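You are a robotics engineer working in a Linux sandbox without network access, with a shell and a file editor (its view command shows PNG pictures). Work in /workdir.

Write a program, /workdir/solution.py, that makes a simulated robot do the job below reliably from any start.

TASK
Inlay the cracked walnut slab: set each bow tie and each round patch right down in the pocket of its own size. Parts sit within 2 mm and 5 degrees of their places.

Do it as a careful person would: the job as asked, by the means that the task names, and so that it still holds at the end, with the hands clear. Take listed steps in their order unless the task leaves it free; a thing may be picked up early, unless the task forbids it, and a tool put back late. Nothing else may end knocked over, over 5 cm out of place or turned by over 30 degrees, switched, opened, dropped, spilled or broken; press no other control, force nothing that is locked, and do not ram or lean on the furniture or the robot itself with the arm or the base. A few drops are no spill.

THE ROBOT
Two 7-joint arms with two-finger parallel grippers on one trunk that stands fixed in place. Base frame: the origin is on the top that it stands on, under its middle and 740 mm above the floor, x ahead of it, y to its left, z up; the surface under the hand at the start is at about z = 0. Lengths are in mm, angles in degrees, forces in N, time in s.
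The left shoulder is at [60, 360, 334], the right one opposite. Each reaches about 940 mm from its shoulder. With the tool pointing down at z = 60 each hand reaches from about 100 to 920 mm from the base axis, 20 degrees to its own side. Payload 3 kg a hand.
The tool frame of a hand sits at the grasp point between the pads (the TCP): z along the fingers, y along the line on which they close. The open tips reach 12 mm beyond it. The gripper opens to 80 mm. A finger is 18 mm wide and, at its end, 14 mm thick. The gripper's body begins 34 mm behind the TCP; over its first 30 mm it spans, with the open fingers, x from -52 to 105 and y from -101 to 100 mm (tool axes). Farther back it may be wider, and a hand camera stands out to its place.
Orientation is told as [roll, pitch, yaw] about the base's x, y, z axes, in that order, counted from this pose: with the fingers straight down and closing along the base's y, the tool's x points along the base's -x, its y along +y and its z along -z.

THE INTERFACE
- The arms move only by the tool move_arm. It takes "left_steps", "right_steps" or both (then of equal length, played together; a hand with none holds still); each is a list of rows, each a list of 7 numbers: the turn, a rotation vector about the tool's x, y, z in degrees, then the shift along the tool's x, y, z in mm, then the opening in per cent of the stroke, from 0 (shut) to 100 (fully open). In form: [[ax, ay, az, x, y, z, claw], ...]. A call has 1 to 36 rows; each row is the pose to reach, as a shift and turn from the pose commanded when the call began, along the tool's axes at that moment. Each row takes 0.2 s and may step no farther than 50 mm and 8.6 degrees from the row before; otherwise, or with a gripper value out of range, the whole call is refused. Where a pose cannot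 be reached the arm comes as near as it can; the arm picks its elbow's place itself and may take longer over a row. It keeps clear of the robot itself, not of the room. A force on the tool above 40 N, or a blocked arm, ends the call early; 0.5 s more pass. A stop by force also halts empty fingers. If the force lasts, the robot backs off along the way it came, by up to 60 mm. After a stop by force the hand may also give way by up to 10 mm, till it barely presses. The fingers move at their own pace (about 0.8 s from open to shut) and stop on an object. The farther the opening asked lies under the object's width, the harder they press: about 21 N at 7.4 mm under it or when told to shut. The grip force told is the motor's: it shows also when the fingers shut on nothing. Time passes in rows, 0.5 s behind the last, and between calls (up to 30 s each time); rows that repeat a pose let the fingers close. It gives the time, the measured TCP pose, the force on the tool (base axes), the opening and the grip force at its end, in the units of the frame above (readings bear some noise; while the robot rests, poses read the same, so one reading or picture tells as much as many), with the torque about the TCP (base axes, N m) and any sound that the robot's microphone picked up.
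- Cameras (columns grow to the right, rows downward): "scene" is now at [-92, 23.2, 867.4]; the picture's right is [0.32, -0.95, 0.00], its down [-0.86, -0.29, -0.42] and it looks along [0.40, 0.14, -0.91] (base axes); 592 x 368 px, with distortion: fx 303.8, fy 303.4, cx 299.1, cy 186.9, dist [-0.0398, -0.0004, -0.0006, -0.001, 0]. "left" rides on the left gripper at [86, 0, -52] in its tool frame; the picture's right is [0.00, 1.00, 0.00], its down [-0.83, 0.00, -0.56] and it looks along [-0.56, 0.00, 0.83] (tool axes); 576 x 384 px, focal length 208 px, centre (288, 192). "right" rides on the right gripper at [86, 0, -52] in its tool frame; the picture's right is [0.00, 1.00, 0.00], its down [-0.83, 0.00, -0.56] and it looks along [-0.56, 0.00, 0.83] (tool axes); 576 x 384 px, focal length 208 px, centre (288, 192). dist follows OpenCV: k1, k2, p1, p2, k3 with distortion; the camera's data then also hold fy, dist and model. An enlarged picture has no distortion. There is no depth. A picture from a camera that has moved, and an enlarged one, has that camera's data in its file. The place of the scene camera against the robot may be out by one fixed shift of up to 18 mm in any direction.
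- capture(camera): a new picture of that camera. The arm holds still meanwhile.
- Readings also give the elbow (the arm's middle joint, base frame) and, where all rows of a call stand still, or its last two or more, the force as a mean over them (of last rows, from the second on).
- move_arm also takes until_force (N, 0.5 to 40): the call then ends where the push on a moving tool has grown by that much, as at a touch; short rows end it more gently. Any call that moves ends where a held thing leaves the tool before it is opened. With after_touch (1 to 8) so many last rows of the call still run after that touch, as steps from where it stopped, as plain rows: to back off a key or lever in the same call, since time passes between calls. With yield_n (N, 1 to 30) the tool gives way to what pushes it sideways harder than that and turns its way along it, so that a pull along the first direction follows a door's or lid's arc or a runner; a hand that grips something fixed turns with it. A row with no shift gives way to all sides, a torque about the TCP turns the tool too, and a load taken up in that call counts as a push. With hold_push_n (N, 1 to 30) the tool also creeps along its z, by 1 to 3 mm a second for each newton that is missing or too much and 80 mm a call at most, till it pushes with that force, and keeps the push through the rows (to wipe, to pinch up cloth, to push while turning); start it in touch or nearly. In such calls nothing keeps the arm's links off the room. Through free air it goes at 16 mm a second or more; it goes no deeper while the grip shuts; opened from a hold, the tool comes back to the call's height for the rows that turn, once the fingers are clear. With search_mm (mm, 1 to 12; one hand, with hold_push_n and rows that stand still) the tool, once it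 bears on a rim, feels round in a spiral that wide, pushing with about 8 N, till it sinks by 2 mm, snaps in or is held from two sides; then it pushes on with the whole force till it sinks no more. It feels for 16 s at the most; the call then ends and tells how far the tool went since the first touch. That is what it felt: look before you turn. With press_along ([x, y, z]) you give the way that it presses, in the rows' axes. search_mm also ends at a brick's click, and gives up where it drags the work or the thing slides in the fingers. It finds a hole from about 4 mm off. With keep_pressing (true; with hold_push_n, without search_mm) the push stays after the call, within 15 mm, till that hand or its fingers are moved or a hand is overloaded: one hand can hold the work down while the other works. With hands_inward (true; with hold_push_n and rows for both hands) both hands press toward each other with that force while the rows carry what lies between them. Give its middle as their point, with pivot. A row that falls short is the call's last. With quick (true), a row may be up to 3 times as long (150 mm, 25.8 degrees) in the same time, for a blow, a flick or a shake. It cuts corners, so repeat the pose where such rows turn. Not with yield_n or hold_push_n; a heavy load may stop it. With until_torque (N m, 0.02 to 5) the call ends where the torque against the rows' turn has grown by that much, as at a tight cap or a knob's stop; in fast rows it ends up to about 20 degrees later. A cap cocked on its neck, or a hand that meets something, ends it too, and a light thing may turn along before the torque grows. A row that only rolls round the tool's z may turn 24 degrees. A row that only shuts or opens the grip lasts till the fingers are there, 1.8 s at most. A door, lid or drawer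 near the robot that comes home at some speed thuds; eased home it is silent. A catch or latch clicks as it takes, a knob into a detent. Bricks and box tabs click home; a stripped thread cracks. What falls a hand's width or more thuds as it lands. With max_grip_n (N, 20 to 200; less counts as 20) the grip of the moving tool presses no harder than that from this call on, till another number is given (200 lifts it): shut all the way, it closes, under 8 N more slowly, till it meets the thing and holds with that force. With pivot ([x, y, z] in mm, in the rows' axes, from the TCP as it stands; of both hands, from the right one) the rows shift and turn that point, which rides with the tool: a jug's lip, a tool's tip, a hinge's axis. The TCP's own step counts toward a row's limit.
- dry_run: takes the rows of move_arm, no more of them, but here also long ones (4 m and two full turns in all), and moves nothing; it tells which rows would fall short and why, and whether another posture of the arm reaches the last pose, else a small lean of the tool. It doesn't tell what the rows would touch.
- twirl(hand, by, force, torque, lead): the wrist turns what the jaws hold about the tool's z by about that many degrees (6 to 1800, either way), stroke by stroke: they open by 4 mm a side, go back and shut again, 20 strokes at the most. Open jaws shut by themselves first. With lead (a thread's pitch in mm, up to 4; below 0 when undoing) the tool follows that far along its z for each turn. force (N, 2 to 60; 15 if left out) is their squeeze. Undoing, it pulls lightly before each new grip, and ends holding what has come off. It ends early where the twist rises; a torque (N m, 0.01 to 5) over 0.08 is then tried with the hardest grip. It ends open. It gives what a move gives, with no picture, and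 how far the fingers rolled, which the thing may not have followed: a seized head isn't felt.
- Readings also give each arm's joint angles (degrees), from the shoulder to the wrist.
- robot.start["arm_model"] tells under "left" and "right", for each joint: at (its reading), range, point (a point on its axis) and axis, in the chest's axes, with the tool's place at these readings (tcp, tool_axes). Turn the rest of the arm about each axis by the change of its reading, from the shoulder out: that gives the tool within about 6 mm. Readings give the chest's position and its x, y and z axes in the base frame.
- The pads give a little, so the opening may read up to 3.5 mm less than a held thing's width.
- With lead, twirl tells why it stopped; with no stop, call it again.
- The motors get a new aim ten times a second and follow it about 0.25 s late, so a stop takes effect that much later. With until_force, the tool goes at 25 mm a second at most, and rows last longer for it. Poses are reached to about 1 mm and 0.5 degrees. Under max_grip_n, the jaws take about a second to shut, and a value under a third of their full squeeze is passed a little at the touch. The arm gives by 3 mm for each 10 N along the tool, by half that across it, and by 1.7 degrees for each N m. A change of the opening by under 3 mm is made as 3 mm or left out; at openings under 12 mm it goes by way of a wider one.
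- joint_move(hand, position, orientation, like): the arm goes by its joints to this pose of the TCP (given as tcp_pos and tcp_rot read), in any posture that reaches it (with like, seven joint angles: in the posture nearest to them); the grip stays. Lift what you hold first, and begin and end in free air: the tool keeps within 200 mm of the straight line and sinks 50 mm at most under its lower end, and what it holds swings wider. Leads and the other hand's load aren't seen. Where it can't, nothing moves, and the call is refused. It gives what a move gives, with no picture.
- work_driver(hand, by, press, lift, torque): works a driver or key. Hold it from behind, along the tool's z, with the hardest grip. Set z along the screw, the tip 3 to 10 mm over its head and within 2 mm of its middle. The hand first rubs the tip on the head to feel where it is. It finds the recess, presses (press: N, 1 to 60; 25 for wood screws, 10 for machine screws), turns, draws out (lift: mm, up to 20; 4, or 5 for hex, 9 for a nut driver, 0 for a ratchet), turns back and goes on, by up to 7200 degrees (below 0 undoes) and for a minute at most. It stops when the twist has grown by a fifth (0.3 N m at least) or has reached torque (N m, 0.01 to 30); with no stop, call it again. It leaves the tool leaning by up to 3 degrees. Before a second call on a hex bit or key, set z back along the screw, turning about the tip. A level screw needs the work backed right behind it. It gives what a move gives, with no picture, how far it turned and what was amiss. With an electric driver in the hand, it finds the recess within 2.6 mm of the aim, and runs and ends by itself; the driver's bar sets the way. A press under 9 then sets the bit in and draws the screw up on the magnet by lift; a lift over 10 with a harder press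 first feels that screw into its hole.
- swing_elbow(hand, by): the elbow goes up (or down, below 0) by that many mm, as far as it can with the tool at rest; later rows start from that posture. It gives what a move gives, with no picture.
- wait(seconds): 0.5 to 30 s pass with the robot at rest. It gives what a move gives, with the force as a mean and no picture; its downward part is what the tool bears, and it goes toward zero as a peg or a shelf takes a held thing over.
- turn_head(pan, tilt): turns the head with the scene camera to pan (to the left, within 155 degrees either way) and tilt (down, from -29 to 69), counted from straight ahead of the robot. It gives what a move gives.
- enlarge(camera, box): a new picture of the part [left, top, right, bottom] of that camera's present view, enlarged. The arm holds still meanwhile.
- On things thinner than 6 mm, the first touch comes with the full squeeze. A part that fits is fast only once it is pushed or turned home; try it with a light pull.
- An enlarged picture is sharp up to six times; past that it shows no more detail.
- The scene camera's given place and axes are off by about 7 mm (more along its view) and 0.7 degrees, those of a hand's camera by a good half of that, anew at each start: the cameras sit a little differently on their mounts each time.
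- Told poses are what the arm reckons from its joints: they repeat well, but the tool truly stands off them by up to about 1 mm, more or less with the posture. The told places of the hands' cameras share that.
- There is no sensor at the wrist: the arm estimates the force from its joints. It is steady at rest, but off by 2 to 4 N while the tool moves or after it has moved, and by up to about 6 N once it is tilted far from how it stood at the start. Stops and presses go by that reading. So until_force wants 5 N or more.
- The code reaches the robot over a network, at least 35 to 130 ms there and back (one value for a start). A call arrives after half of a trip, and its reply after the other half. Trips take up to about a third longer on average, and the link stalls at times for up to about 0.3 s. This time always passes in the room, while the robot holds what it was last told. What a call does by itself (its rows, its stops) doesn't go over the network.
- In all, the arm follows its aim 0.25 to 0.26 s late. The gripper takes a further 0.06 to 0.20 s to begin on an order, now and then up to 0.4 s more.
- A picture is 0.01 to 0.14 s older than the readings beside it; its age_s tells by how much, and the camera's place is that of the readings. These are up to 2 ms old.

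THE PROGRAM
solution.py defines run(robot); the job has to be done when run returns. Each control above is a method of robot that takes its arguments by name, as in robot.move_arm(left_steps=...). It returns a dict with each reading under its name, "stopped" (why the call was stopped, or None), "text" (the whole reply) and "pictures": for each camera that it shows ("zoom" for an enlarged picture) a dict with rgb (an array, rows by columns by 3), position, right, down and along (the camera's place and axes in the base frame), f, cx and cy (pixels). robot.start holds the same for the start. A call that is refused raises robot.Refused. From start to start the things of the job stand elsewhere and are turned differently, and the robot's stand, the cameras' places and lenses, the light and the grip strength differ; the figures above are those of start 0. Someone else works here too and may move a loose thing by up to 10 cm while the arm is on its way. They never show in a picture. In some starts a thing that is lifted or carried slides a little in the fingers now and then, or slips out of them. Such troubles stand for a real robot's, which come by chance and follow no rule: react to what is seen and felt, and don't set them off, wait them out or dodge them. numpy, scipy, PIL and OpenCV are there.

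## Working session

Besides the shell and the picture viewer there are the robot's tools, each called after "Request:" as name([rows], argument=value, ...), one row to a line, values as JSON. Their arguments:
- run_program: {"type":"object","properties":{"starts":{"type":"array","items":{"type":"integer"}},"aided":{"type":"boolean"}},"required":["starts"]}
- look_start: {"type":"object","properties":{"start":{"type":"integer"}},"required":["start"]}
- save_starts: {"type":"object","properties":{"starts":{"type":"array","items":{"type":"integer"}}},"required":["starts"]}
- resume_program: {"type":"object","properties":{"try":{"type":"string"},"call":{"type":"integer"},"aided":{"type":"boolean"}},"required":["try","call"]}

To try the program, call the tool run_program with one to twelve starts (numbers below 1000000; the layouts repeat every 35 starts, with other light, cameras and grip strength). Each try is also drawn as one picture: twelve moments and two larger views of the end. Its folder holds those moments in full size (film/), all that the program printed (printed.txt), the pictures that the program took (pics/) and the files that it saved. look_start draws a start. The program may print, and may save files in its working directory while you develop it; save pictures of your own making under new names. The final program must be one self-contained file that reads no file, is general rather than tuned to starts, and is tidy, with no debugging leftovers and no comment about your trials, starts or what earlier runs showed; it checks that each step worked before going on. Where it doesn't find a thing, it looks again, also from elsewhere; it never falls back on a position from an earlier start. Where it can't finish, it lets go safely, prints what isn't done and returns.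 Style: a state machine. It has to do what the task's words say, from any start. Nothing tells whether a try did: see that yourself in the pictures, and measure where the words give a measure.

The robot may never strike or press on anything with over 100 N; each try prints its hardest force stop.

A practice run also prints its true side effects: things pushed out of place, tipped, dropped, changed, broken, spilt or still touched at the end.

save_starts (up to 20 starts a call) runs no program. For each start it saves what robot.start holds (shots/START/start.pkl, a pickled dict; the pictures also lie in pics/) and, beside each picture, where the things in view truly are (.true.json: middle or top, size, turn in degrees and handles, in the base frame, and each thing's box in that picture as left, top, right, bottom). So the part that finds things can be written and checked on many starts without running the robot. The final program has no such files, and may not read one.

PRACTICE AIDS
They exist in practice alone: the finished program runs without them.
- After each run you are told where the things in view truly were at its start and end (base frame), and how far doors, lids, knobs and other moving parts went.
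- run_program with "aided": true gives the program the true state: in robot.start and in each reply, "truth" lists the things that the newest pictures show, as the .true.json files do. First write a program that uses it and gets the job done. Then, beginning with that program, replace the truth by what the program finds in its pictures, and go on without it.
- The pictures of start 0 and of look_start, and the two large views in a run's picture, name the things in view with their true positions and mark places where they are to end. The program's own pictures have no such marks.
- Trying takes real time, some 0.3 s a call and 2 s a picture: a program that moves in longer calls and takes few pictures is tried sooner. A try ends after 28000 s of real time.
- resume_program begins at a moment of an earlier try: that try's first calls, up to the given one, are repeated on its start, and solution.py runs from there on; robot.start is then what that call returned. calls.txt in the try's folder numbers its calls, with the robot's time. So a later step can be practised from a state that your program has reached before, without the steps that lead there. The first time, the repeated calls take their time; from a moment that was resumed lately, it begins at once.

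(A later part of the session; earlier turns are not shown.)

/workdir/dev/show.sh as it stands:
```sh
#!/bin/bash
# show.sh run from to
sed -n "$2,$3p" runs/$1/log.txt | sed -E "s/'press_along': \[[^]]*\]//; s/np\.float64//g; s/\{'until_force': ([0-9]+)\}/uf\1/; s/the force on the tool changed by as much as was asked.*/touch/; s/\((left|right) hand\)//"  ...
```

```bash
cd /workdir && dev/show.sh 022_start18 700 815 175 | grep -v "wait\|enlarge"; for s in 14 18 26; do grep -n -B2 -A1 "40 N\|40\.[0-9] N" runs/022_start$s/log.txt | cut -c1-330; done
```

```text
#496 t686.5 joint l  [473.2, 326.7, 309.3] [-1.9, 3.1, -52.1] F [1.6, 2.0, 1.5] w 0.0 q [5, -20, 0, 142, -1, 61, -46] []
#497 t688.4 joint l  [460.6, 293.0, 220.0] [-7.5, 1.3, -104.5] F [1.5, 0.6, 2.1] w 0.0 q [10, -11, 0, 148, -2, 51, -93] []
#498 t690.2 joint l  [425.4, 264.8, 136.6] [-8.6, -7.4, -156.6] F [2.3, 1.9, 3.5] w 0.0 q [16, -2, -1, 153, -3, 40, -139] []
#499 t692.0 joint l  [371.8, 246.7, 64.7] [0.1, -15.1, 149.9] F [3.9, 2.6, 3.3] w 0.0 q [16, 7, 4, 158, -6, 30, -184] []
#500 t693.4 move_ l  [371.8, 246.8, 64.5] [0.1, -15.2, 149.9] F [3.1, 3.5, 4.0] w 36.0 q [16, 7, 4, 158, -6, 30, -184] []
  fit fit_part [361.8 252.6  10.8] 0.0 seen 1.0 agree 0.98 scale 1.001
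== PICK ('round', 20)
#502 t694.7 move_ l uf10 [367.5, 248.9, 48.9] [0.1, -14.7, 150.0] F [1.7, 1.4, 3.4] w 36.0 q [22, 10, -1, 158, -5, 26, -185] []
#503 t696.4 move_ l uf10 [361.6, 253.1, 24.5] [-0.2, -15.2, 150.1] F [3.0, 0.2, 3.6] w 36.0 q [22, 15, -2, 158, -6, 22, -184] []
#504 t697.7 move_ l  [361.3, 252.9, 25.4] [-0.2, -15.2, 150.1] F [1.9, 0.1, 5.0] w 18.4 q [22, 15, -2, 158, -6, 22, -184] []
#505 t698.9 move_ l  [371.4, 247.2, 65.1] [-0.2, -15.2, 150.1] F [0.2, 3.4, 0.8] w 18.4 q [21, 7, 0, 158, -5, 30, -185] []
  fit measure_in_hand [371.3 246.1  50.3] 0.0 seen 0.81 agree 0.99 scale 1.0
  inhand [ 4.3  1.1 14.1] [-0.251  0.005 -0.968]
== CARRY ('round', 20)
#507 t700.9 joint l  [371.7, 247.2, 95.1] [-0.2, -15.0, 150.0] F [-0.2, 2.2, 0.6] w 18.4 q [21, 1, 0, 158, -4, 35, -185] []
#508 t702.1 joint l  [412.0, 157.6, 93.5] [-5.4, -14.6, 150.3] F [2.3, 3.0, 2.9] w 18.4 q [26, 10, 5, 145, -9, 40, -172] []
#509 t703.2 joint l  [425.1, 52.5, 90.7] [-8.3, -12.9, 151.0] F [0.3, 3.1, 0.9] w 18.4 q [24, 20, 17, 131, -16, 46, -156] []
#510 t704.4 joint l  [413.7, -56.6, 91.3] [-9.0, -9.8, 152.9] F [1.6, 3.2, 0.5] w 18.4 q [26, 30, 25, 117, -22, 50, -142] []
#511 t705.5 joint l  [387.1, -159.8, 101.2] [-7.2, -6.6, 157.4] F [1.9, 2.3, 0.4] w 18.4 q [30, 39, 32, 103, -27, 55, -128] []
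#512 t706.6 joint l  [357.8, -247.8, 119.2] [-3.3, -4.8, 165.0] F [1.2, 4.4, -2.4] w 18.4 q [32, 48, 39, 90, -31, 60, -114] []
#513 t707.8 joint l  [336.7, -316.3, 140.9] [0.9, -5.6, 176.2] F [1.4, 3.2, 1.9] w 18.4 q [35, 57, 46, 76, -36, 64, -100] []
#514 t708.9 joint l  [336.3, -360.8, 155.8] [3.0, -9.3, -168.9] F [0.8, 3.9, 0.9] w 18.4 q [38, 66, 53, 63, -40, 69, -86] []
#515 t710.0 joint l  [356.7, -380.1, 151.4] [0.2, -14.5, -150.0] F [0.5, 1.9, 2.0] w 18.4 q [40, 75, 60, 49, -44, 74, -72] []
#516 t711.1 joint l  [301.7, -383.0, 120.1] [-0.4, -13.8, -149.7] F [-0.2, -0.4, 3.5] w 18.4 q [39, 73, 58, 60, -45, 67, -65] []
#517 joint_move REFUSED it found no way there; nothing moved
20 mm round patch: no way to the pocket
== SET_DOWN ('round', 20)
#519 t713.9 joint l  [301.4, -382.3, 149.7] [-0.5, -13.9, -149.7] F [-0.8, 2.2, 0.1] w 18.4 q [39, 71, 59, 60, -44, 69, -65] []
#520 t715.1 joint l  [279.3, -348.5, 136.0] [-1.2, -11.7, -162.9] F [-0.5, 2.1, 1.4] w 18.4 q [38, 61, 50, 73, -34, 65, -78] []
#521 t717.0 joint l  [284.0, -296.5, 114.0] [-3.6, -10.4, -171.2] F [1.3, 0.9, 1.8] w 18.4 q [38, 52, 41, 85, -26, 60, -89] []
#522 t718.1 joint l  [310.0, -227.3, 97.0] [-6.5, -10.5, -175.4] F [2.2, 2.1, 2.3] w 18.4 q [37, 44, 33, 97, -18, 56, -100] []
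#523 t719.2 joint l  [345.9, -145.5, 89.3] [-8.1, -11.7, -175.9] F [0.9, 2.1, 2.3] w 18.4 q [36, 34, 24, 110, -9, 51, -112] []
#524 t720.3 joint l  [380.6, -55.3, 92.0] [-7.3, -12.7, -173.8] F [1.9, 0.3, 1.9] w 18.4 q [35, 25, 16, 122, 0, 46, -124] []
#525 t721.4 joint l  [400.4, 37.9, 101.4] [-4.8, -13.7, -169.9] F [1.6, 1.1, 1.8] w 18.4 q [35, 16, 6, 135, 9, 42, -136] []
#526 t722.5 joint l  [398.9, 129.3, 110.9] [0.4, -14.4, -165.0] F [-0.2, -0.7, 4.0] w 18.4 q [33, 6, -2, 147, 18, 37, -149] []
#527 t723.4 joint l  [398.9, 128.9, 80.7] [0.4, -14.5, -165.1] F [0.7, 0.1, 3.8] w 18.4 q [33, 12, 0, 147, 20, 33, -151] []
  fit measure_in_hand [398.7 128.4  65.7] 45.0 seen 0.82 agree 0.69 scale 1.0
#529 t725.8 move_ l uf10 [400.2, 128.0, 37.1] [0.8, -14.8, -165.2] F [1.2, 2.1, 3.7] w 18.4 q [31, 19, 2, 145, 24, 27, -155] []
#530 t727.6 move_ l uf6 [400.6, 129.2, 25.5] [0.4, -15.2, -165.1] F [-1.3, 2.0, 2.1] w 18.4 q [31, 22, 2, 144, 24, 26, -155] ['stopped in row 6 : touch
#532 t730.0 move_ l  [400.6, 129.1, 25.5] [0.4, -15.2, -165.1] F [-1.2, 1.7, 0.9] w 36.4 q [31, 22, 2, 144, 24, 26, -155] []
#533 t730.7 move_ l  [405.0, 131.1, 45.2] [0.4, -15.2, -165.1] F [0.6, 0.5, 1.4] w 36.4 q [31, 18, 1, 145, 23, 29, -154] []
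#534 t731.7 move_ l  [400.1, 128.5, 79.8] [0.3, -14.5, -165.0] F [1.7, 1.0, 1.7] w 36.4 q [32, 12, 1, 147, 20, 33, -150] []
== CHOOSE ('round', 20)
  way left [400.0, 128.1, 24.4, 15.0] tilt 15 cost 406 w 20 36 taker None
== APPROACH ('round', 20)
#535 t735.0 joint l  [410.8, 130.8, 65.0] [0.0, -15.0, -165.0] F [0.4, 0.9, 1.7] w 36.4 q [31, 15, 1, 144, 20, 32, -152] []
#536 t736.0 move_ l  [410.7, 130.7, 65.0] [0.0, -14.9, -165.0] F [0.6, 1.6, 2.1] w 36.4 q [31, 15, 1, 144, 20, 32, -152] []
  fit fit_part [400.7 128.5  10.8] 45.0 seen 1.0 agree 1.0 scale 1.001
== PICK ('round', 20)
#538 t737.2 move_ l uf10 [406.7, 130.5, 49.6] [0.0, -14.9, -165.0] F [0.9, 2.8, 3.8] w 36.4 q [30, 18, 2, 144, 21, 30, -153] []
#539 t738.8 move_ l uf10 [400.4, 128.0, 24.1] [0.0, -15.0, -165.0] F [0.2, 0.5, 2.3] w 36.4 q [30, 22, 3, 144, 23, 26, -154] []
#540 t740.2 move_ l  [400.3, 128.0, 24.1] [0.0, -14.9, -165.0] F [0.5, 0.3, 2.5] w 18.5 q [30, 22, 3, 144, 23, 26, -154] []
#541 t741.4 move_ l  [411.8, 131.2, 66.1] [-0.2, -15.2, -164.9] F [0.7, 1.0, 0.9] w 18.5 q [30, 15, 2, 144, 19, 33, -151] []
  fit measure_in_hand [411.6 130.7  52.5] 45.0 seen 0.8 agree 0.65 scale 1.0
  inhand [ 3.2  0.5 13.3] [-0.263  0.014 -0.965]
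== CARRY ('round', 20)
#543 t743.5 joint l  [419.2, 123.3, 126.4] [0.4, -15.7, -165.2] F [-0.1, 1.4, -0.4] w 18.5 q [29, 7, 2, 143, 17, 42, -148] []
#544 t744.5 joint l  [419.2, 124.0, 186.7] [0.4, -15.7, -165.1] F [2.2, 0.5, 1.9] w 18.5 q [28, -1, 1, 142, 15, 51, -146] []
#545 t745.5 joint l  [412.4, 131.0, 246.1] [0.0, -15.5, -165.0] F [0.2, 1.4, 0.3] w 18.5 q [28, -9, 1, 141, 13, 60, -143] []
#546 t746.6 joint l  [406.3, 71.3, 200.9] [-11.7, -13.8, -170.9] F [2.0, 0.9, 2.5] w 18.5 q [32, 4, 7, 132, 2, 62, -134] []
#547 t747.9 joint l  [384.2, 2.4, 156.4] [-18.2, -13.4, -177.2] F [2.0, 3.1, 3.4] w 18.5 q [23, 17, 26, 123, -9, 64, -124] []
#548 t749.8 joint l  [348.9, -71.4, 122.4] [-18.9, -13.3, 176.1] F [1.5, 1.3, 2.8] w 18.5 q [22, 30, 37, 114, -20, 66, -116] []
#549 t750.9 joint l  [311.5, -148.0, 110.2] [-15.1, -13.0, 172.5] F [3.1, 2.3, 1.7] w 18.5 q [20, 44, 48, 105, -31, 68, -106] []
#550 t752.0 joint l  [288.6, -218.7, 122.7] [-7.4, -13.2, 173.2] F [4.2, 3.2, 2.7] w 18.5 q [19, 56, 59, 97, -40, 70, -97] []
#551 t753.2 joint l  [299.1, -276.2, 149.9] [0.9, -15.4, 179.6] F [1.3, 2.5, 1.5] w 18.5 q [16, 72, 74, 87, -54, 74, -86] []
#552 t754.3 joint l  [274.8, -332.8, 126.7] [1.2, -15.7, -180.0] F [0.0, 2.2, 4.1] w 18.5 q [28, 74, 69, 74, -52, 73, -88] []
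#553 joint_move REFUSED it found no way there; nothing moved
20 mm round patch: no way to the pocket
== SET_DOWN ('round', 20)
#555 t757.6 joint l  [271.0, -288.7, 141.0] [0.3, -15.1, 171.5] F [0.1, 0.5, 2.2] w 18.5 q [25, 61, 60, 86, -39, 68, -99] []
#556 t759.4 joint l  [286.6, -226.6, 137.4] [-2.1, -15.9, 168.5] F [2.9, 0.4, 1.5] w 18.5 q [22, 49, 54, 98, -29, 64, -108] []
#557 t760.5 joint l  [318.2, -148.9, 132.5] [-4.3, -17.2, 170.4] F [1.0, 0.7, 1.8] w 18.5 q [17, 37, 47, 110, -18, 59, -118] []
#558 t761.6 joint l  [355.3, -60.7, 134.0] [-5.2, -17.7, 176.4] F [0.9, -0.7, 0.8] w 18.5 q [14, 24, 39, 122, -6, 54, -127] []
#559 t762.7 joint l  [384.6, 33.5, 143.9] [-3.7, -17.2, -174.9] F [2.1, 0.5, 0.0] w 18.5 q [11, 12, 31, 134, 5, 50, -137] []
#560 t763.9 joint l  [400.1, 129.6, 159.5] [0.7, -15.1, -165.2] F [0.0, 0.4, 0.7] w 18.5 q [3, -1, 28, 147, 16, 45, -147] []
#561 t765.3 joint l  [399.7, 127.9, 79.4] [0.9, -15.2, -165.4] F [2.2, 0.2, 2.2] w 18.5 q [33, 12, 0, 146, 22, 33, -152] []
  fit measure_in_hand [399.5 127.3  65.3] 44.8 seen 0.81 agree 0.67 scale 1.0
#563 t767.6 move_ l uf10 [400.3, 128.9, 36.2] [0.4, -15.2, -164.8] F [0.5, 2.7, 4.1] w 18.5 q [32, 20, 1, 145, 24, 28, -155] []
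#564 t769.6 move_ l uf6 [400.3, 128.9, 24.2] [0.4, -15.1, -165.3] F [1.9, 0.2, 3.6] w 18.5 q [31, 22, 2, 144, 25, 26, -156] ['stopped in row 6 : touch
#566 t772.1 move_ l  [400.3, 128.8, 24.1] [0.4, -15.1, -165.3] F [1.8, 0.1, 2.7] w 36.6 q [31, 22, 2, 144, 25, 26, -156] []
#567 t772.9 move_ l  [405.1, 130.6, 43.6] [0.4, -15.2, -165.2] F [-0.3, 3.1, 0.9] w 36.6 q [31, 19, 1, 144, 23, 29, -154] []
#568 t773.8 move_ l  [400.4, 129.0, 79.0] [0.8, -15.4, -165.3] F [2.1, 1.9, 2.7] w 36.6 q [31, 12, 1, 146, 21, 34, -152] []
== CHOOSE ('round', 20)
  way right [400.0, 128.1, 24.4, -135.0] tilt 15 cost 435 w 20 36 taker None
== APPROACH ('round', 20)
#569 t778.8 joint l  [460.4, 181.5, 185.3] [-6.6, -10.7, -111.5] F [3.1, -0.5, 2.3] w 36.6 q [28, -1, -7, 143, 14, 46, -102] []
#570 t780.7 joint l  [483.7, 264.8, 294.9] [-7.0, -2.1, -57.4] F [0.8, 0.7, 1.8] w 36.6 q [10, -15, 0, 140, 7, 59, -51] []
#571 t782.6 joint l  [460.1, 359.7, 399.7] [0.0, -0.2, 0.1] F [1.2, 0.3, 1.1] w 36.6 q [-3, -29, 3, 137, 1, 71, -1] []
#572 t784.5 joint l  [495.3, 480.3, 419.0] [-0.3, 0.0, 14.8] F [1.9, 1.0, 2.3] w 36.6 q [-16, -20, 1, 126, 0, 73, -1] []
#573 t785.6 joint l  [490.1, 620.1, 430.1] [-0.4, 0.1, 29.9] F [0.8, -0.9, 1.5] w 36.6 q [-28, -11, -3, 116, 0, 75, -1] []
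#574 t787.3 joint r  [494.5, -480.6, 419.2] [-0.5, -0.1, -15.2] F [-0.3, 0.1, 0.9] w 0.0 q [-14, -20, -1, 127, -1, 73, 0] []
#575 t788.5 joint r  [460.3, -359.1, 399.9] [-0.2, -0.3, 0.0] F [0.1, 0.3, 1.9] w 0.0 q [2, -29, -2, 137, -1, 71, 1] []
#576 t790.0 joint r  [519.7, -205.7, 348.4] [0.6, 4.7, 15.2] F [-1.0, 1.6, 0.0] w 0.0 q [20, -9, -2, 125, 1, 68, 3] []
#577 t791.4 joint r  [505.7, -26.3, 261.6] [0.4, 10.0, 29.9] F [-0.1, 0.8, 2.3] w 0.0 q [38, 11, -1, 113, 2, 66, 6] []
#578 t793.5 joint r  [408.3, 135.3, 144.8] [0.0, 15.0, 45.1] F [0.5, 1.9, 0.5] w 0.0 q [55, 31, -1, 101, 3, 63, 7] []
#579 t794.5 joint r  [408.0, 135.3, 65.4] [0.0, 15.1, 45.1] F [-0.3, 1.7, 1.4] w 0.0 q [54, 39, 0, 101, 3, 55, 7] []
#580 t796.6 move_ r  [407.6, 136.0, 65.1] [0.0, 15.1, 45.1] F [-0.4, 1.3, 1.6] w 36.0 q [55, 39, 0, 101, 3, 55, 7] []
  fit fit_part [400.  128.1  10.5] 45.0 seen 1.0 agree 0.0 scale 1.0
20 mm round patch: no longer where it was
== RECOVER ('round', 20)
#582 t798.8 joint r  [418.5, 146.7, 241.4] [0.1, 29.8, 45.0] F [0.8, 1.2, 0.6] w 36.0 q [54, 38, -1, 74, 5, 97, 7] []
#583 t800.1 move_ r  [418.5, 146.8, 241.3] [0.1, 29.9, 45.0] F [0.7, 1.3, 0.4] w 80.1 q [54, 38, -1, 74, 5, 98, 7] []
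  strays [] leaflet [591.8, -146.0, 26.5, 84.5]
  parts 2 [(20, [413.1, 197.3, 10.4, 0.0]), (20, [219.0, 274.3, 10.5, 0.0])]
454-== INSERT ('tie', 60)
455-#318 t444.5 move_ l  [390.4, -17.7, 84.2] [-1.6, 0.2, -12.1] F [1.0, 0.6, -0.7] w 0.0 q [47, 19, 2, 137, 2, 23, 34] ['stopped in row 2 (left hand): the held thing left the tool; the commanded pose is now the measured one']
456:#319 t445.5 move_ l  [390.1, -16.5, 72.2] [-1.6, 0.3, -12.1] F [0.0, 1.7, 0.0] w 0.0 q [47, 20, 2, 137, 2, 22, 34] ['stops so far: 1, the hardest at 40 N', 'stopped in row 1 (left hand): the force on the tool passed its limit at 40 N (the readings are from after the ']
457:#320 t446.7 wait r {'seconds': 0.6} [490.8, -619.2, 430.1] [-0.1, 0.2, -29.9] F [-0.6, -1.2, -1.0] w 0.0 q [-29, -10, -2, 116, 0, 75, -1] ['stops so far: 1, the hardest at 40 N']
458-60 mm bow tie: slipped out of the fingers
459-== RECOVER ('tie', 60)
460:#321 t448.7 joint l  [411.1, -41.2, 154.6] [3.1, 14.4, -28.2] F [1.2, 1.0, -2.3] w 0.0 q [46, 19, 2, 119, 2, 57, 19] ['stops so far: 1, the hardest at 40 N']
461:#322 t450.4 joint l  [408.0, -33.6, 280.4] [-0.1, 29.9, -45.0] F [0.1, 0.3, -0.8] w 0.0 q [44, 18, 4, 100, 0, 92, 4] ['stops so far: 1, the hardest at 40 N']
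462:#323 t452.1 move_ l  [407.9, -33.7, 280.3] [0.0, 30.0, -45.0] F [0.0, 0.9, -0.2] w 80.1 q [44, 18, 4, 100, 0, 92, 4] ['stops so far: 1, the hardest at 40 N']
463-#324 enlarge left pic63
--
466-== CHOOSE ('tie', 60)
467-== EXAMINE ('tie', 60)
468:#325 t454.5 joint l  [437.3, -46.3, 201.2] [-0.1, 30.2, -45.0] F [-0.5, 2.0, -1.3] w 80.1 q [47, 28, 0, 97, 1, 85, 1] ['stops so far: 1, the hardest at 40 N']
469-#326 enlarge left pic64
470:#327 t456.5 joint l  [446.4, -55.2, 194.0] [-19.6, 18.3, -93.3] F [-0.5, 1.4, -0.8] w 80.1 q [45, 28, 2, 98, 0, 81, -43] ['stops so far: 1, the hardest at 40 N']
471:#328 t458.4 joint l  [456.2, -64.6, 188.3] [-22.7, -0.1, -134.8] F [-0.2, 1.6, -0.3] w 80.1 q [48, 28, -2, 98, 2, 76, -89] ['stops so far: 1, the hardest at 40 N']
472:#329 t460.2 joint l  [465.7, -74.4, 183.0] [-13.5, -13.2, -178.5] F [0.0, 2.8, -0.8] w 80.1 q [46, 28, 2, 99, 0, 72, -133] ['stops so far: 1, the hardest at 40 N']
473:#330 t462.0 joint l  [475.1, -84.1, 178.8] [0.0, -15.1, 135.0] F [-0.3, 2.5, -0.3] w 80.1 q [46, 28, 2, 99, 0, 67, -178] ['stops so far: 1, the hardest at 40 N']
474-#331 enlarge left pic65
475:#332 t463.9 joint l  [476.7, -29.8, 180.1] [1.3, -13.1, 178.9] F [1.0, 1.5, -0.3] w 80.1 q [36, 20, 5, 114, 9, 56, -146] ['stops so far: 1, the hardest at 40 N']
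476:#333 t465.6 joint l  [474.4, 35.9, 179.6] [0.2, -14.9, -135.2] F [1.4, 0.2, -0.6] w 80.1 q [29, 11, 6, 129, 20, 44, -115] ['stops so far: 1, the hardest at 40 N']
477-#334 enlarge left pic66
478:#335 t467.4 joint l  [441.1, 39.7, 176.2] [-0.4, -7.7, -103.9] F [1.1, 1.3, -0.3] w 80.1 q [35, 5, 4, 139, 12, 34, -75] ['stops so far: 1, the hardest at 40 N']
479:#336 t469.1 joint l  [402.2, 37.8, 176.5] [2.6, -8.5, -74.3] F [1.7, 0.9, -1.9] w 80.1 q [38, -1, 5, 149, 6, 23, -36] ['stops so far: 1, the hardest at 40 N']
480:#337 t470.9 joint l  [355.0, 36.0, 178.8] [0.2, -14.9, -44.9] F [1.6, 1.5, -2.0] w 80.1 q [46, -6, 2, 158, -3, 13, 6] ['stops so far: 1, the hardest at 40 N']
481-#338 enlarge left pic67
--
486-  way left [414.8, -24.0, 62.5, 168.9] tilt 0 cost 4 w 13.6 29.6 taker None
487-== APPROACH ('tie', 60)
488:#339 t476.2 joint l  [414.7, -24.0, 103.9] [-0.2, 0.1, -11.1] F [0.4, 1.7, -0.8] w 80.1 q [46, 18, 1, 133, 0, 29, 36] ['stops so far: 1, the hardest at 40 N']
489:#340 t477.6 move_ l  [414.7, -23.7, 103.9] [0.1, 0.1, -11.1] F [-0.8, 1.3, -0.8] w 29.7 q [46, 18, 1, 133, -1, 29, 37] ['stops so far: 1, the hardest at 40 N']
490-#341 enlarge left pic68
491-  fit fit_part [414.4 -22.6  51.6] -11.1 seen 1.0 agree 0.99 scale 1.002
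492-== PICK ('tie', 60)
493:#342 t478.9 move_ l {'until_force': 10} [415.3, -22.2, 90.9] [-0.6, 0.4, -11.1] F [0.1, 0.2, -0.5] w 29.7 q [45, 20, 2, 133, 0, 27, 35] ['stops so far: 1, the hardest at 40 N']
494:#343 t480.5 move_ l {'until_force': 10} [413.8, -22.6, 64.5] [-0.8, 0.9, -11.1] F [1.0, 1.7, 1.2] w 29.7 q [45, 24, 2, 132, 1, 24, 35] ['stops so far: 1, the hardest at 40 N']
495:#344 t481.9 move_ l  [413.7, -22.6, 64.5] [-0.8, 0.9, -11.1] F [0.8, 1.8, 1.1] w 12.5 q [45, 24, 2, 132, 1, 24, 35] ['stops so far: 1, the hardest at 40 N']
< truncated lines 143-1151 >
... 12 (left hand): the force on the tool changed by as much as was asked; the commanded pose now l']
848:#589 t803.1 move_ l {'hold_push_n': 13, 'press_along': [-0.010471784116245789, 0.015706456069646362, 0.9998218086114918]} [289.7, -131.0, 62.0] [-1.0, 0.6, 29.8] F [-0.9, 2.0, 11.6] w 0.0 q [65, 26, 0, 129, 1, 24, 94] ['stops so far: 1, the hardest at 40 N']
849:#590 t804.1 move_ l  [289.6, -130.7, 88.4] [-0.9, 0.6, 29.8] F [0.8, -1.2, -1.0] w 0.0 q [65, 23, 0, 130, 1, 27, 94] ['stops so far: 1, the hardest at 40 N']
850-== CHOOSE ('round', 20)
851-  way left [261.7, 524.6, 23.4, -120.0] tilt 0 cost 169 w 20 36 taker None
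852-== APPROACH ('round', 20)
853:#591 t807.6 joint l  [437.2, -35.8, 105.0] [-16.8, 12.2, 34.7] F [1.3, -1.9, -0.3] w 0.0 q [30, 20, 17, 135, 38, 14, 46] ['stops so far: 1, the hardest at 40 N']
854:#592 t809.5 joint l  [524.7, 159.4, 110.8] [-26.2, 2.7, 46.3] F [1.1, -1.8, -0.5] w 0.0 q [-1, 18, 31, 140, 77, 0, -3] ['stops so far: 1, the hardest at 40 N']
855:#593 t811.5 joint l  [465.2, 354.6, 105.3] [-16.9, -7.8, 56.9] F [3.2, 0.0, 1.7] w 0.0 q [-37, 16, 50, 146, 111, -13, -48] ['stops so far: 1, the hardest at 40 N']
856:#594 t813.4 joint l  [321.6, 421.0, 115.3] [-0.1, 0.0, 60.2] F [0.4, -0.1, -1.0] w 0.0 q [-72, 15, 68, 151, 149, -27, -97] ['stops so far: 1, the hardest at 40 N']
857:#595 t814.9 joint l  [261.7, 524.6, 65.5] [-0.1, 0.0, 60.1] F [2.0, -0.7, -2.4] w 0.0 q [-73, 18, 44, 153, 138, -18, -110] ['stops so far: 1, the hardest at 40 N']
858:#596 t816.2 move_ l  [261.7, 524.6, 65.5] [-0.1, 0.0, 60.1] F [2.0, -1.1, -1.4] w 36.0 q [-73, 18, 44, 153, 138, -18, -109] ['stops so far: 1, the hardest at 40 N']
859-#597 enlarge left pic99
860-  fit fit_part [263.  524.4  10.7] 0.0 seen 1.0 agree 1.0 scale 1.001
861-== PICK ('round', 20)
862:#598 t817.5 move_ l {'until_force': 10} [263.2, 524.1, 48.5] [-0.2, 0.0, 60.1] F [0.3, 0.6, 0.6] w 36.0 q [-64, 19, 37, 154, 133, -16, -102] ['stops so far: 1, the hardest at 40 N']
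863:#599 t819.1 move_ l {'until_force': 10} [262.4, 524.4, 23.9] [0.4, 0.1, 59.7] F [0.8, -1.4, 0.0] w 36.0 q [-48, 22, 23, 154, 126, -11, -93] ['stops so far: 1, the hardest at 40 N']
864:#600 t820.5 move_ l  [262.5, 524.5, 24.1] [0.5, 0.0, 59.6] F [1.0, -1.4, 0.4] w 19.0 q [-48, 22, 23, 154, 126, -10, -93] ['stops so far: 1, the hardest at 40 N']
865:#601 t821.6 move_ l  [263.0, 524.9, 66.0] [-0.3, 0.2, 59.9] F [2.1, -1.6, -0.7] w 19.0 q [-75, 18, 47, 153, 137, -19, -108] ['stops so far: 1, the hardest at 40 N']
866-#602 enlarge left pic100
--
868-  inhand [-0.3 -1.1 13.4] [-0.001 -0.011 -1.   ]
869-== CARRY ('round', 20)
870:#603 t823.8 joint l  [327.9, 538.9, 66.6] [-4.6, -7.4, 60.7] F [0.5, -1.3, -1.3] w 19.0 q [-63, 16, 43, 153, 115, -13, -78] ['stops so far: 1, the hardest at 40 N']
871:#604 t825.2 joint l  [400.2, 516.7, 75.6] [-11.5, -9.4, 61.2] F [0.3, -1.1, -1.2] w 19.0 q [-46, 14, 34, 153, 98, -7, -53] ['stops so far: 1, the hardest at 40 N']
872:#605 t826.5 joint l  [461.3, 459.2, 89.2] [-17.0, -6.2, 60.2] F [0.1, 0.5, -0.5] w 19.0 q [-31, 12, 27, 152, 80, 0, -26] ['stops so far: 1, the hardest at 40 N']
873:#606 t828.0 joint l  [496.0, 377.6, 103.0] [-18.1, -0.1, 58.1] F [1.8, -0.3, -0.2] w 18.7 q [-20, 9, 23, 152, 59, 6, 3] ['stops so far: 1, the hardest at 40 N']
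874:#607 t829.4 joint l  [498.5, 292.6, 114.1] [-14.2, 4.7, 56.9] F [2.8, 0.4, -0.3] w 18.7 q [-8, 7, 19, 152, 38, 12, 32] ['stops so far: 1, the hardest at 40 N']
875:#608 t830.8 joint l  [475.9, 218.5, 122.7] [-7.0, 5.3, 57.7] F [1.1, -0.2, -1.1] w 18.6 q [9, 5, 10, 152, 19, 19, 59] ['stops so far: 1, the hardest at 40 N']
876:#609 t832.2 joint l  [440.5, 165.3, 130.5] [-0.9, 0.1, 59.6] F [2.4, 1.3, -1.1] w 18.6 q [17, 2, 10, 152, -1, 25, 87] ['stops so far: 1, the hardest at 40 N']
877:#610 t833.3 joint l  [440.9, 165.2, 100.1] [-0.7, 0.0, 59.6] F [-0.5, -0.4, -1.0] w 18.6 q [26, 8, 1, 152, 0, 20, 87] ['stops so far: 1, the hardest at 40 N']
878-== AIM ('round', 20)
--
883-  pocket [442.8, 163.3, 39.0, 0.0] goal [441.7, 163.6, 55.7, -120.4]
884-== INSERT ('round', 20)
885:#613 t834.2 move_ l  [441.3, 163.3, 85.9] [-0.7, 0.0, 59.6] F [0.6, -0.8, 0.3] w 18.6 q [26, 10, 1, 151, -1, 18, 87] ['stops so far: 1, the hardest at 40 N']
886:#614 t835.0 move_ l  [441.9, 164.2, 72.5] [-1.4, 0.1, 59.6] F [0.9, 0.0, 0.2] w 18.6 q [26, 13, 1, 151, 0, 15, 87] ['stops so far: 1, the hardest at 40 N']
887:#615 t836.3 move_ l {'until_force': 7} [441.9, 164.3, 64.1] [-0.6, 0.1, 59.6] F [-0.5, 0.0, -0.8] w 18.6 q [26, 14, 1, 150, -1, 14, 87] ['stops so far: 1, the hardest at 40 N', 'stopped in row 4 (left hand): the force on the tool changed by as much as was asked; the commanded pose now li']
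888:#616 t839.3 move_ l {'hold_push_n': 8, 'press_along': [-0.0017453283658983095, 0.01047176816681055, 0.9999436463623114]} [441.9, 164.0, 55.5] [-0.8, -0.1, 59.7] F [-3.2, 1.2, 9.5] w 18.7 q [26, 16, 1, 150, -1, 13, 87] ['stops so far: 1, the hardest at 40 N']
889:#617 t840.4 wait r {'seconds': 0.6} [489.7, -619.1, 429.7] [0.0, 0.2, -29.7] F [-0.4, 0.7, 1.3] w 80.0 q [-30, -11, -1, 116, 0, 75, -1] ['stops so far: 1, the hardest at 40 N']
890:#618 t842.5 move_ l  [441.8, 164.3, 55.6] [-1.0, 0.0, 59.6] F [1.1, 0.5, -0.1] w 28.7 q [26, 16, 1, 150, -1, 13, 87] ['stops so far: 1, the hardest at 40 N']
891:#619 t843.4 move_ l  [442.4, 163.6, 78.3] [-1.0, 0.0, 59.6] F [-1.0, -0.5, -3.8] w 28.7 q [26, 12, 1, 151, 0, 16, 87] ['stops so far: 1, the hardest at 40 N']
892-== PRESS ('round', 20)
893:#620 t844.6 move_ l  [442.5, 163.5, 78.3] [-1.0, 0.0, 59.6] F [-0.7, -0.6, -3.7] w 0.0 q [26, 12, 1, 151, 0, 16, 87] ['stops so far: 1, the hardest at 40 N']
894:#621 t847.3 move_ l {'until_force': 8} [442.2, 163.6, 62.0] [-1.0, 0.0, 59.6] F [-0.9, 0.1, 1.7] w 0.0 q [26, 15, 1, 150, 0, 14, 87] ['stops so far: 1, the hardest at 40 N', 'stopped in row 11 (left hand): the force on the tool changed by as much as was asked; the commanded pose now l']
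895:#622 t848.5 move_ l {'hold_push_n': 13, 'press_along': [-0.0, 0.01745240643728351, 0.9998476951563913]} [442.2, 163.6, 61.8] [-0.9, 0.0, 59.6] F [-5.1, 2.3, 14.5] w 0.0 q [26, 15, 1, 150, 0, 14, 87] ['stops so far: 1, the hardest at 40 N']
896:#623 t849.5 move_ l  [441.8, 163.7, 89.6] [-1.0, 0.0, 59.6] F [0.4, -1.1, -1.2] w 0.0 q [26, 10, 1, 151, 0, 18, 87] ['stops so far: 1, the hardest at 40 N']
897-== CHOOSE ('round', 20)
898-== INSPECT ('round', 20)
899:#624 t851.0 joint l  [449.5, 105.4, 194.1] [5.9, 7.3, 32.7] F [0.4, 0.6, -2.3] w 0.0 q [26, 2, 6, 137, 5, 50, 61] ['stops so far: 1, the hardest at 40 N']
900:#625 t852.5 joint l  [399.7, 58.0, 335.1] [-0.1, 21.7, 0.0] F [0.9, 0.1, -1.9] w 0.0 q [45, -6, -9, 123, 12, 81, 33] ['stops so far: 1, the hardest at 40 N']
901:#626 t854.2 move_ l  [399.8, 58.0, 334.9] [-0.1, 21.8, 0.1] F [0.9, 0.2, -1.9] w 79.4 q [45, -6, -9, 123, 12, 81, 33] ['stops so far: 1, the hardest at 40 N']
902-#627 capture left pic103
903-== SURVEY ('round', 20)
904:#628 t855.8 joint l  [511.1, 222.0, 363.0] [-3.2, 14.4, 9.5] F [0.0, -2.5, -0.6] w 79.4 q [21, -7, -8, 120, 8, 79, 22] ['stops so far: 1, the hardest at 40 N']
905:#629 t858.1 joint l  [544.8, 419.7, 395.4] [-3.1, 6.9, 19.5] F [-1.0, -1.9, -0.6] w 79.4 q [-5, -9, -4, 118, 4, 77, 10] ['stops so far: 1, the hardest at 40 N']
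906:#630 t859.5 joint l  [489.8, 620.0, 430.4] [-0.2, 0.1, 30.0] F [1.4, -1.5, -2.1] w 79.4 q [-28, -11, -2, 116, 0, 75, -1] ['stops so far: 1, the hardest at 40 N']
907:#631 t861.0 joint r  [599.5, -464.2, 419.4] [1.5, 2.6, -22.8] F [-0.2, 2.0, 0.1] w 80.0 q [-20, -1, 9, 106, 2, 77, 11] ['stops so far: 1, the hardest at 40 N']
908:#632 t862.6 joint r  [646.8, -265.6, 401.0] [2.0, 5.3, -15.2] F [-0.4, -0.1, -1.2] w 80.0 q [7, 9, 1, 97, 4, 79, 22] ['stops so far: 1, the hardest at 40 N']
909:#633 t864.6 joint r  [614.8, -50.9, 373.8] [1.8, 8.6, -7.4] F [1.7, 1.7, 1.1] w 80.0 q [27, 18, 0, 87, 6, 81, 34] ['stops so far: 1, the hardest at 40 N']
910:#634 t866.1 joint r  [499.2, 147.6, 340.1] [0.2, 12.0, 0.2] F [0.7, 0.9, 0.8] w 80.0 q [45, 28, 2, 77, 8, 83, 45] ['stops so far: 1, the hardest at 40 N']
911-#635 enlarge right pic104
912:#636 t867.6 joint r  [390.0, 147.3, 339.9] [-0.1, 29.5, -0.1] F [2.5, 1.4, 1.1] w 80.0 q [44, 22, 7, 87, 20, 90, 48] ['stops so far: 1, the hardest at 40 N']
913-#637 enlarge right pic105
914:#638 t870.1 joint r  [488.0, -36.0, 346.1] [2.6, 19.9, -0.3] F [-0.5, 0.5, 1.3] w 80.0 q [33, 7, -1, 106, 13, 83, 30] ['stops so far: 1, the hardest at 40 N']
915:#639 t871.6 joint r  [499.6, -231.3, 339.9] [0.1, 12.0, 0.0] F [0.0, 1.1, 0.5] w 80.0 q [8, -9, 6, 126, 4, 75, 13] ['stops so far: 1, the hardest at 40 N']
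916-#640 enlarge right pic106
917:#641 t874.4 joint r  [390.3, -231.6, 340.0] [-0.2, 30.0, 0.0] F [1.3, 1.5, -0.6] w 80.0 q [17, -16, -1, 132, 8, 92, 15] ['stops so far: 1, the hardest at 40 N']
918-#642 enlarge right pic107
919:#643 t876.6 joint r  [488.9, -401.7, 378.0] [2.1, 14.8, -14.7] F [0.4, 1.7, -0.4] w 80.0 q [-6, -13, -1, 124, 4, 83, 7] ['stops so far: 1, the hardest at 40 N']
920:#644 t878.2 joint r  [489.9, -620.3, 429.4] [-0.1, 0.0, -30.0] F [0.7, 1.9, -0.3] w 80.0 q [-28, -11, -2, 116, 0, 74, -1] ['stops so far: 1, the hardest at 40 N']
921:#645 t880.1 joint l  [499.9, 528.3, 339.9] [0.0, 11.9, 0.0] F [-0.2, -0.7, -0.6] w 79.4 q [-29, -7, 10, 123, -3, 75, -19] ['stops so far: 1, the hardest at 40 N']
922-#646 enlarge left pic108
923:#647 t881.6 joint l  [390.0, 528.4, 340.2] [-0.1, 29.7, -0.1] F [2.2, -0.6, -0.3] w 79.4 q [-22, -14, 0, 130, -10, 91, -19] ['stops so far: 1, the hardest at 40 N']
924-#648 enlarge left pic109
--
928-  way left [459.0, -282.2, 23.5, 180.0] tilt 0 cost 4 w 11.7 27.7 taker None
929-== APPROACH ('tie', 48)
930:#649 t883.8 joint l  [538.9, 397.4, 337.8] [8.3, 21.2, 1.2] F [0.1, -0.8, -1.0] w 79.4 q [-12, 1, 11, 114, -8, 86, 1] ['stops so far: 1, the hardest at 40 N']
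931:#650 t885.5 joint l  [618.9, 190.2, 319.8] [10.1, 11.4, 0.3] F [-0.4, 1.1, -0.7] w 79.4 q [17, 15, 2, 98, -6, 81, 20] ['stops so far: 1, the hardest at 40 N']
932:#651 t887.6 joint l  [595.7, -54.0, 287.9] [6.6, 3.8, -0.3] F [-0.9, -0.2, -0.3] w 79.4 q [36, 30, 3, 82, -4, 76, 40] ['stops so far: 1, the hardest at 40 N']
933:#652 t888.9 joint l  [458.8, -281.2, 245.7] [0.1, -0.1, 0.1] F [0.3, -0.3, -1.2] w 79.4 q [56, 44, 3, 66, -2, 70, 59] ['stops so far: 1, the hardest at 40 N']
934:#653 t890.0 joint l  [459.5, -281.0, 66.3] [-0.1, 0.0, 0.1] F [1.5, -1.2, -0.6] w 79.4 q [56, 57, 3, 70, -3, 53, 60] ['stops so far: 1, the hardest at 40 N']
935:#654 t892.4 move_ l  [458.7, -282.2, 65.0] [-0.1, 0.0, 0.1] F [2.9, -0.9, -0.9] w 27.4 q [56, 57, 3, 69, -3, 53, 60] ['stops so far: 1, the hardest at 40 N']
936-#655 enlarge left pic110
937-  fit fit_part [ 458.5 -282.2   10.7] -0.0 seen 1.0 agree 1.0 scale 1.001
938-== PICK ('tie', 48)
939:#656 t893.7 move_ l {'until_force': 10} [458.8, -282.5, 48.9] [-0.1, 0.0, 0.1] F [1.3, -0.3, 0.8] w 27.4 q [56, 59, 3, 69, -3, 52, 60] ['stops so far: 1, the hardest at 40 N']
940:#657 t895.2 move_ l {'until_force': 10} [458.7, -281.9, 24.2] [0.0, 0.0, -0.4] F [-0.4, -0.1, 1.8] w 27.4 q [56, 62, 3, 67, -3, 51, 59] ['stops so far: 1, the hardest at 40 N']
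941:#658 t896.6 move_ l  [458.7, -281.9, 24.3] [0.0, 0.0, -0.4] F [-0.2, -0.2, 2.2] w 10.6 q [56, 62, 3, 67, -3, 51, 59] ['stops so far: 1, the hardest at 40 N']
942:#659 t897.8 move_ l  [458.2, -282.4, 65.2] [0.4, 0.0, 0.1] F [-0.7, -1.6, -1.7] w 10.6 q [56, 58, 3, 69, -3, 54, 60] ['stops so far: 1, the hardest at 40 N']
943-#660 enlarge left pic111
--
945-  inhand [ 0.3 -0.8 13.4] [-0.001  0.013 -1.   ]
946-== CARRY ('tie', 48)
947:#661 t900.1 joint l  [438.5, -228.6, 80.6] [-0.1, 0.0, -57.8] F [1.4, -1.4, -0.3] w 10.6 q [55, 45, 2, 90, -2, 45, 1] ['stops so far: 1, the hardest at 40 N']
948:#662 t902.2 joint l  [408.3, -156.4, 93.2] [0.2, -0.2, -115.1] F [0.2, -2.2, -0.7] w 10.6 q [55, 32, 1, 111, 0, 36, -59] ['stops so far: 1, the hardest at 40 N']
949:#663 t904.4 joint l  [368.7, -70.4, 99.9] [0.4, 0.0, -171.8] F [0.9, 0.0, -1.1] w 10.6 q [54, 20, 0, 132, 1, 28, -118] ['stops so far: 1, the hardest at 40 N']
950-== AIM ('tie', 48)
--
955-  pocket [385.0, -68.5, 39.0, 8.3] goal [383.2, -67.6, 52.8, 8.0]
956-== INSERT ('tie', 48)
957:#666 t905.3 move_ l  [383.5, -67.3, 83.1] [1.0, -0.1, -172.2] F [1.3, -0.7, 0.9] w 10.6 q [53, 23, 0, 130, 1, 26, -120] ['stops so far: 1, the hardest at 40 N']
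958:#667 t906.1 move_ l  [384.0, -67.6, 69.6] [0.5, 0.5, -171.7] F [-0.4, -1.9, 0.5] w 10.6 q [53, 25, 0, 130, 0, 25, -119] ['stops so far: 1, the hardest at 40 N']
959:#668 t907.9 move_ l {'until_force': 7} [383.3, -67.6, 53.4] [0.4, 0.5, -172.2] F [1.8, -1.1, 1.6] w 10.6 q [53, 27, 0, 130, 0, 23, -119] ['stops so far: 1, the hardest at 40 N', 'stopped in row 5 (left hand): the force on the tool changed by as much as was asked; the commanded pose now li']
960:#669 t909.0 wait r {'seconds': 0.6} [489.6, -620.1, 429.6] [-0.1, -0.1, -30.0] F [-0.5, -0.6, 0.6] w 80.0 q [-28, -11, -2, 116, -1, 74, -1] ['stops so far: 1, the hardest at 40 N']
961:#670 t910.2 move_ l  [382.4, -67.7, 53.7] [0.5, 0.5, -172.1] F [1.3, -2.0, 1.5] w 20.6 q [53, 27, 0, 130, 0, 23, -119] ['stops so far: 1, the hardest at 40 N']
962:#671 t911.4 move_ l  [382.2, -67.3, 79.4] [0.5, 0.6, -172.1] F [1.4, -1.5, -3.5] w 20.6 q [53, 23, 0, 130, -1, 26, -118] ['stops so far: 1, the hardest at 40 N']
963-== PRESS ('tie', 48)
964:#672 t912.7 move_ l  [382.2, -67.3, 79.3] [0.5, 0.6, -172.1] F [1.3, -1.4, -3.3] w 0.0 q [53, 23, 0, 130, -1, 26, -118] ['stops so far: 1, the hardest at 40 N']
965:#673 t915.6 move_ l {'until_force': 8} [384.5, -68.7, 62.1] [0.5, 0.5, -172.1] F [0.6, -1.0, 0.7] w 0.0 q [52, 26, 0, 130, -1, 24, -118] ['stops so far: 1, the hardest at 40 N', 'stopped in row 11 (left hand): the force on the tool changed by as much as was asked; the commanded pose now l']
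966:#674 t916.8 move_ l {'hold_push_n': 13, 'press_along': [-0.008726535498373933, -0.008726203218641756, 0.9999238475781954]} [384.7, -68.8, 62.0] [0.6, 0.5, -172.2] F [-2.6, 0.7, 13.6] w 0.0 q [52, 26, 1, 130, -1, 24, -119] ['stops so far: 1, the hardest at 40 N']
967:#675 t917.7 move_ l  [384.7, -68.2, 88.7] [0.5, 0.6, -172.1] F [-0.7, -2.5, -1.8] w 0.0 q [52, 22, 1, 130, -1, 27, -118] ['stops so far: 1, the hardest at 40 N']
968-== CHOOSE ('tie', 48)
969-== INSPECT ('tie', 48)
970:#676 t919.7 joint l  [414.0, -29.1, 166.6] [-5.3, 1.1, -112.7] F [0.2, 0.4, -1.3] w 0.0 q [51, 13, -3, 128, 3, 45, -67] ['stops so far: 1, the hardest at 40 N']
971:#677 t921.7 joint l  [417.9, 12.9, 248.8] [-9.0, 9.4, -56.0] F [1.2, -1.0, -2.9] w 0.0 q [50, 4, -8, 125, 8, 63, -18] ['stops so far: 1, the hardest at 40 N']
972:#678 t923.6 joint l  [400.3, 58.1, 335.0] [0.0, 22.2, 0.3] F [0.2, -0.6, -1.4] w 0.0 q [45, -5, -9, 122, 12, 81, 33] ['stops so far: 1, the hardest at 40 N']
973:#679 t925.2 move_ l  [400.4, 58.0, 334.9] [0.0, 22.2, 0.2] F [0.2, -0.4, -1.5] w 79.9 q [45, -5, -9, 122, 12, 81, 33] ['stops so far: 1, the hardest at 40 N']
974-#680 capture left pic114
```

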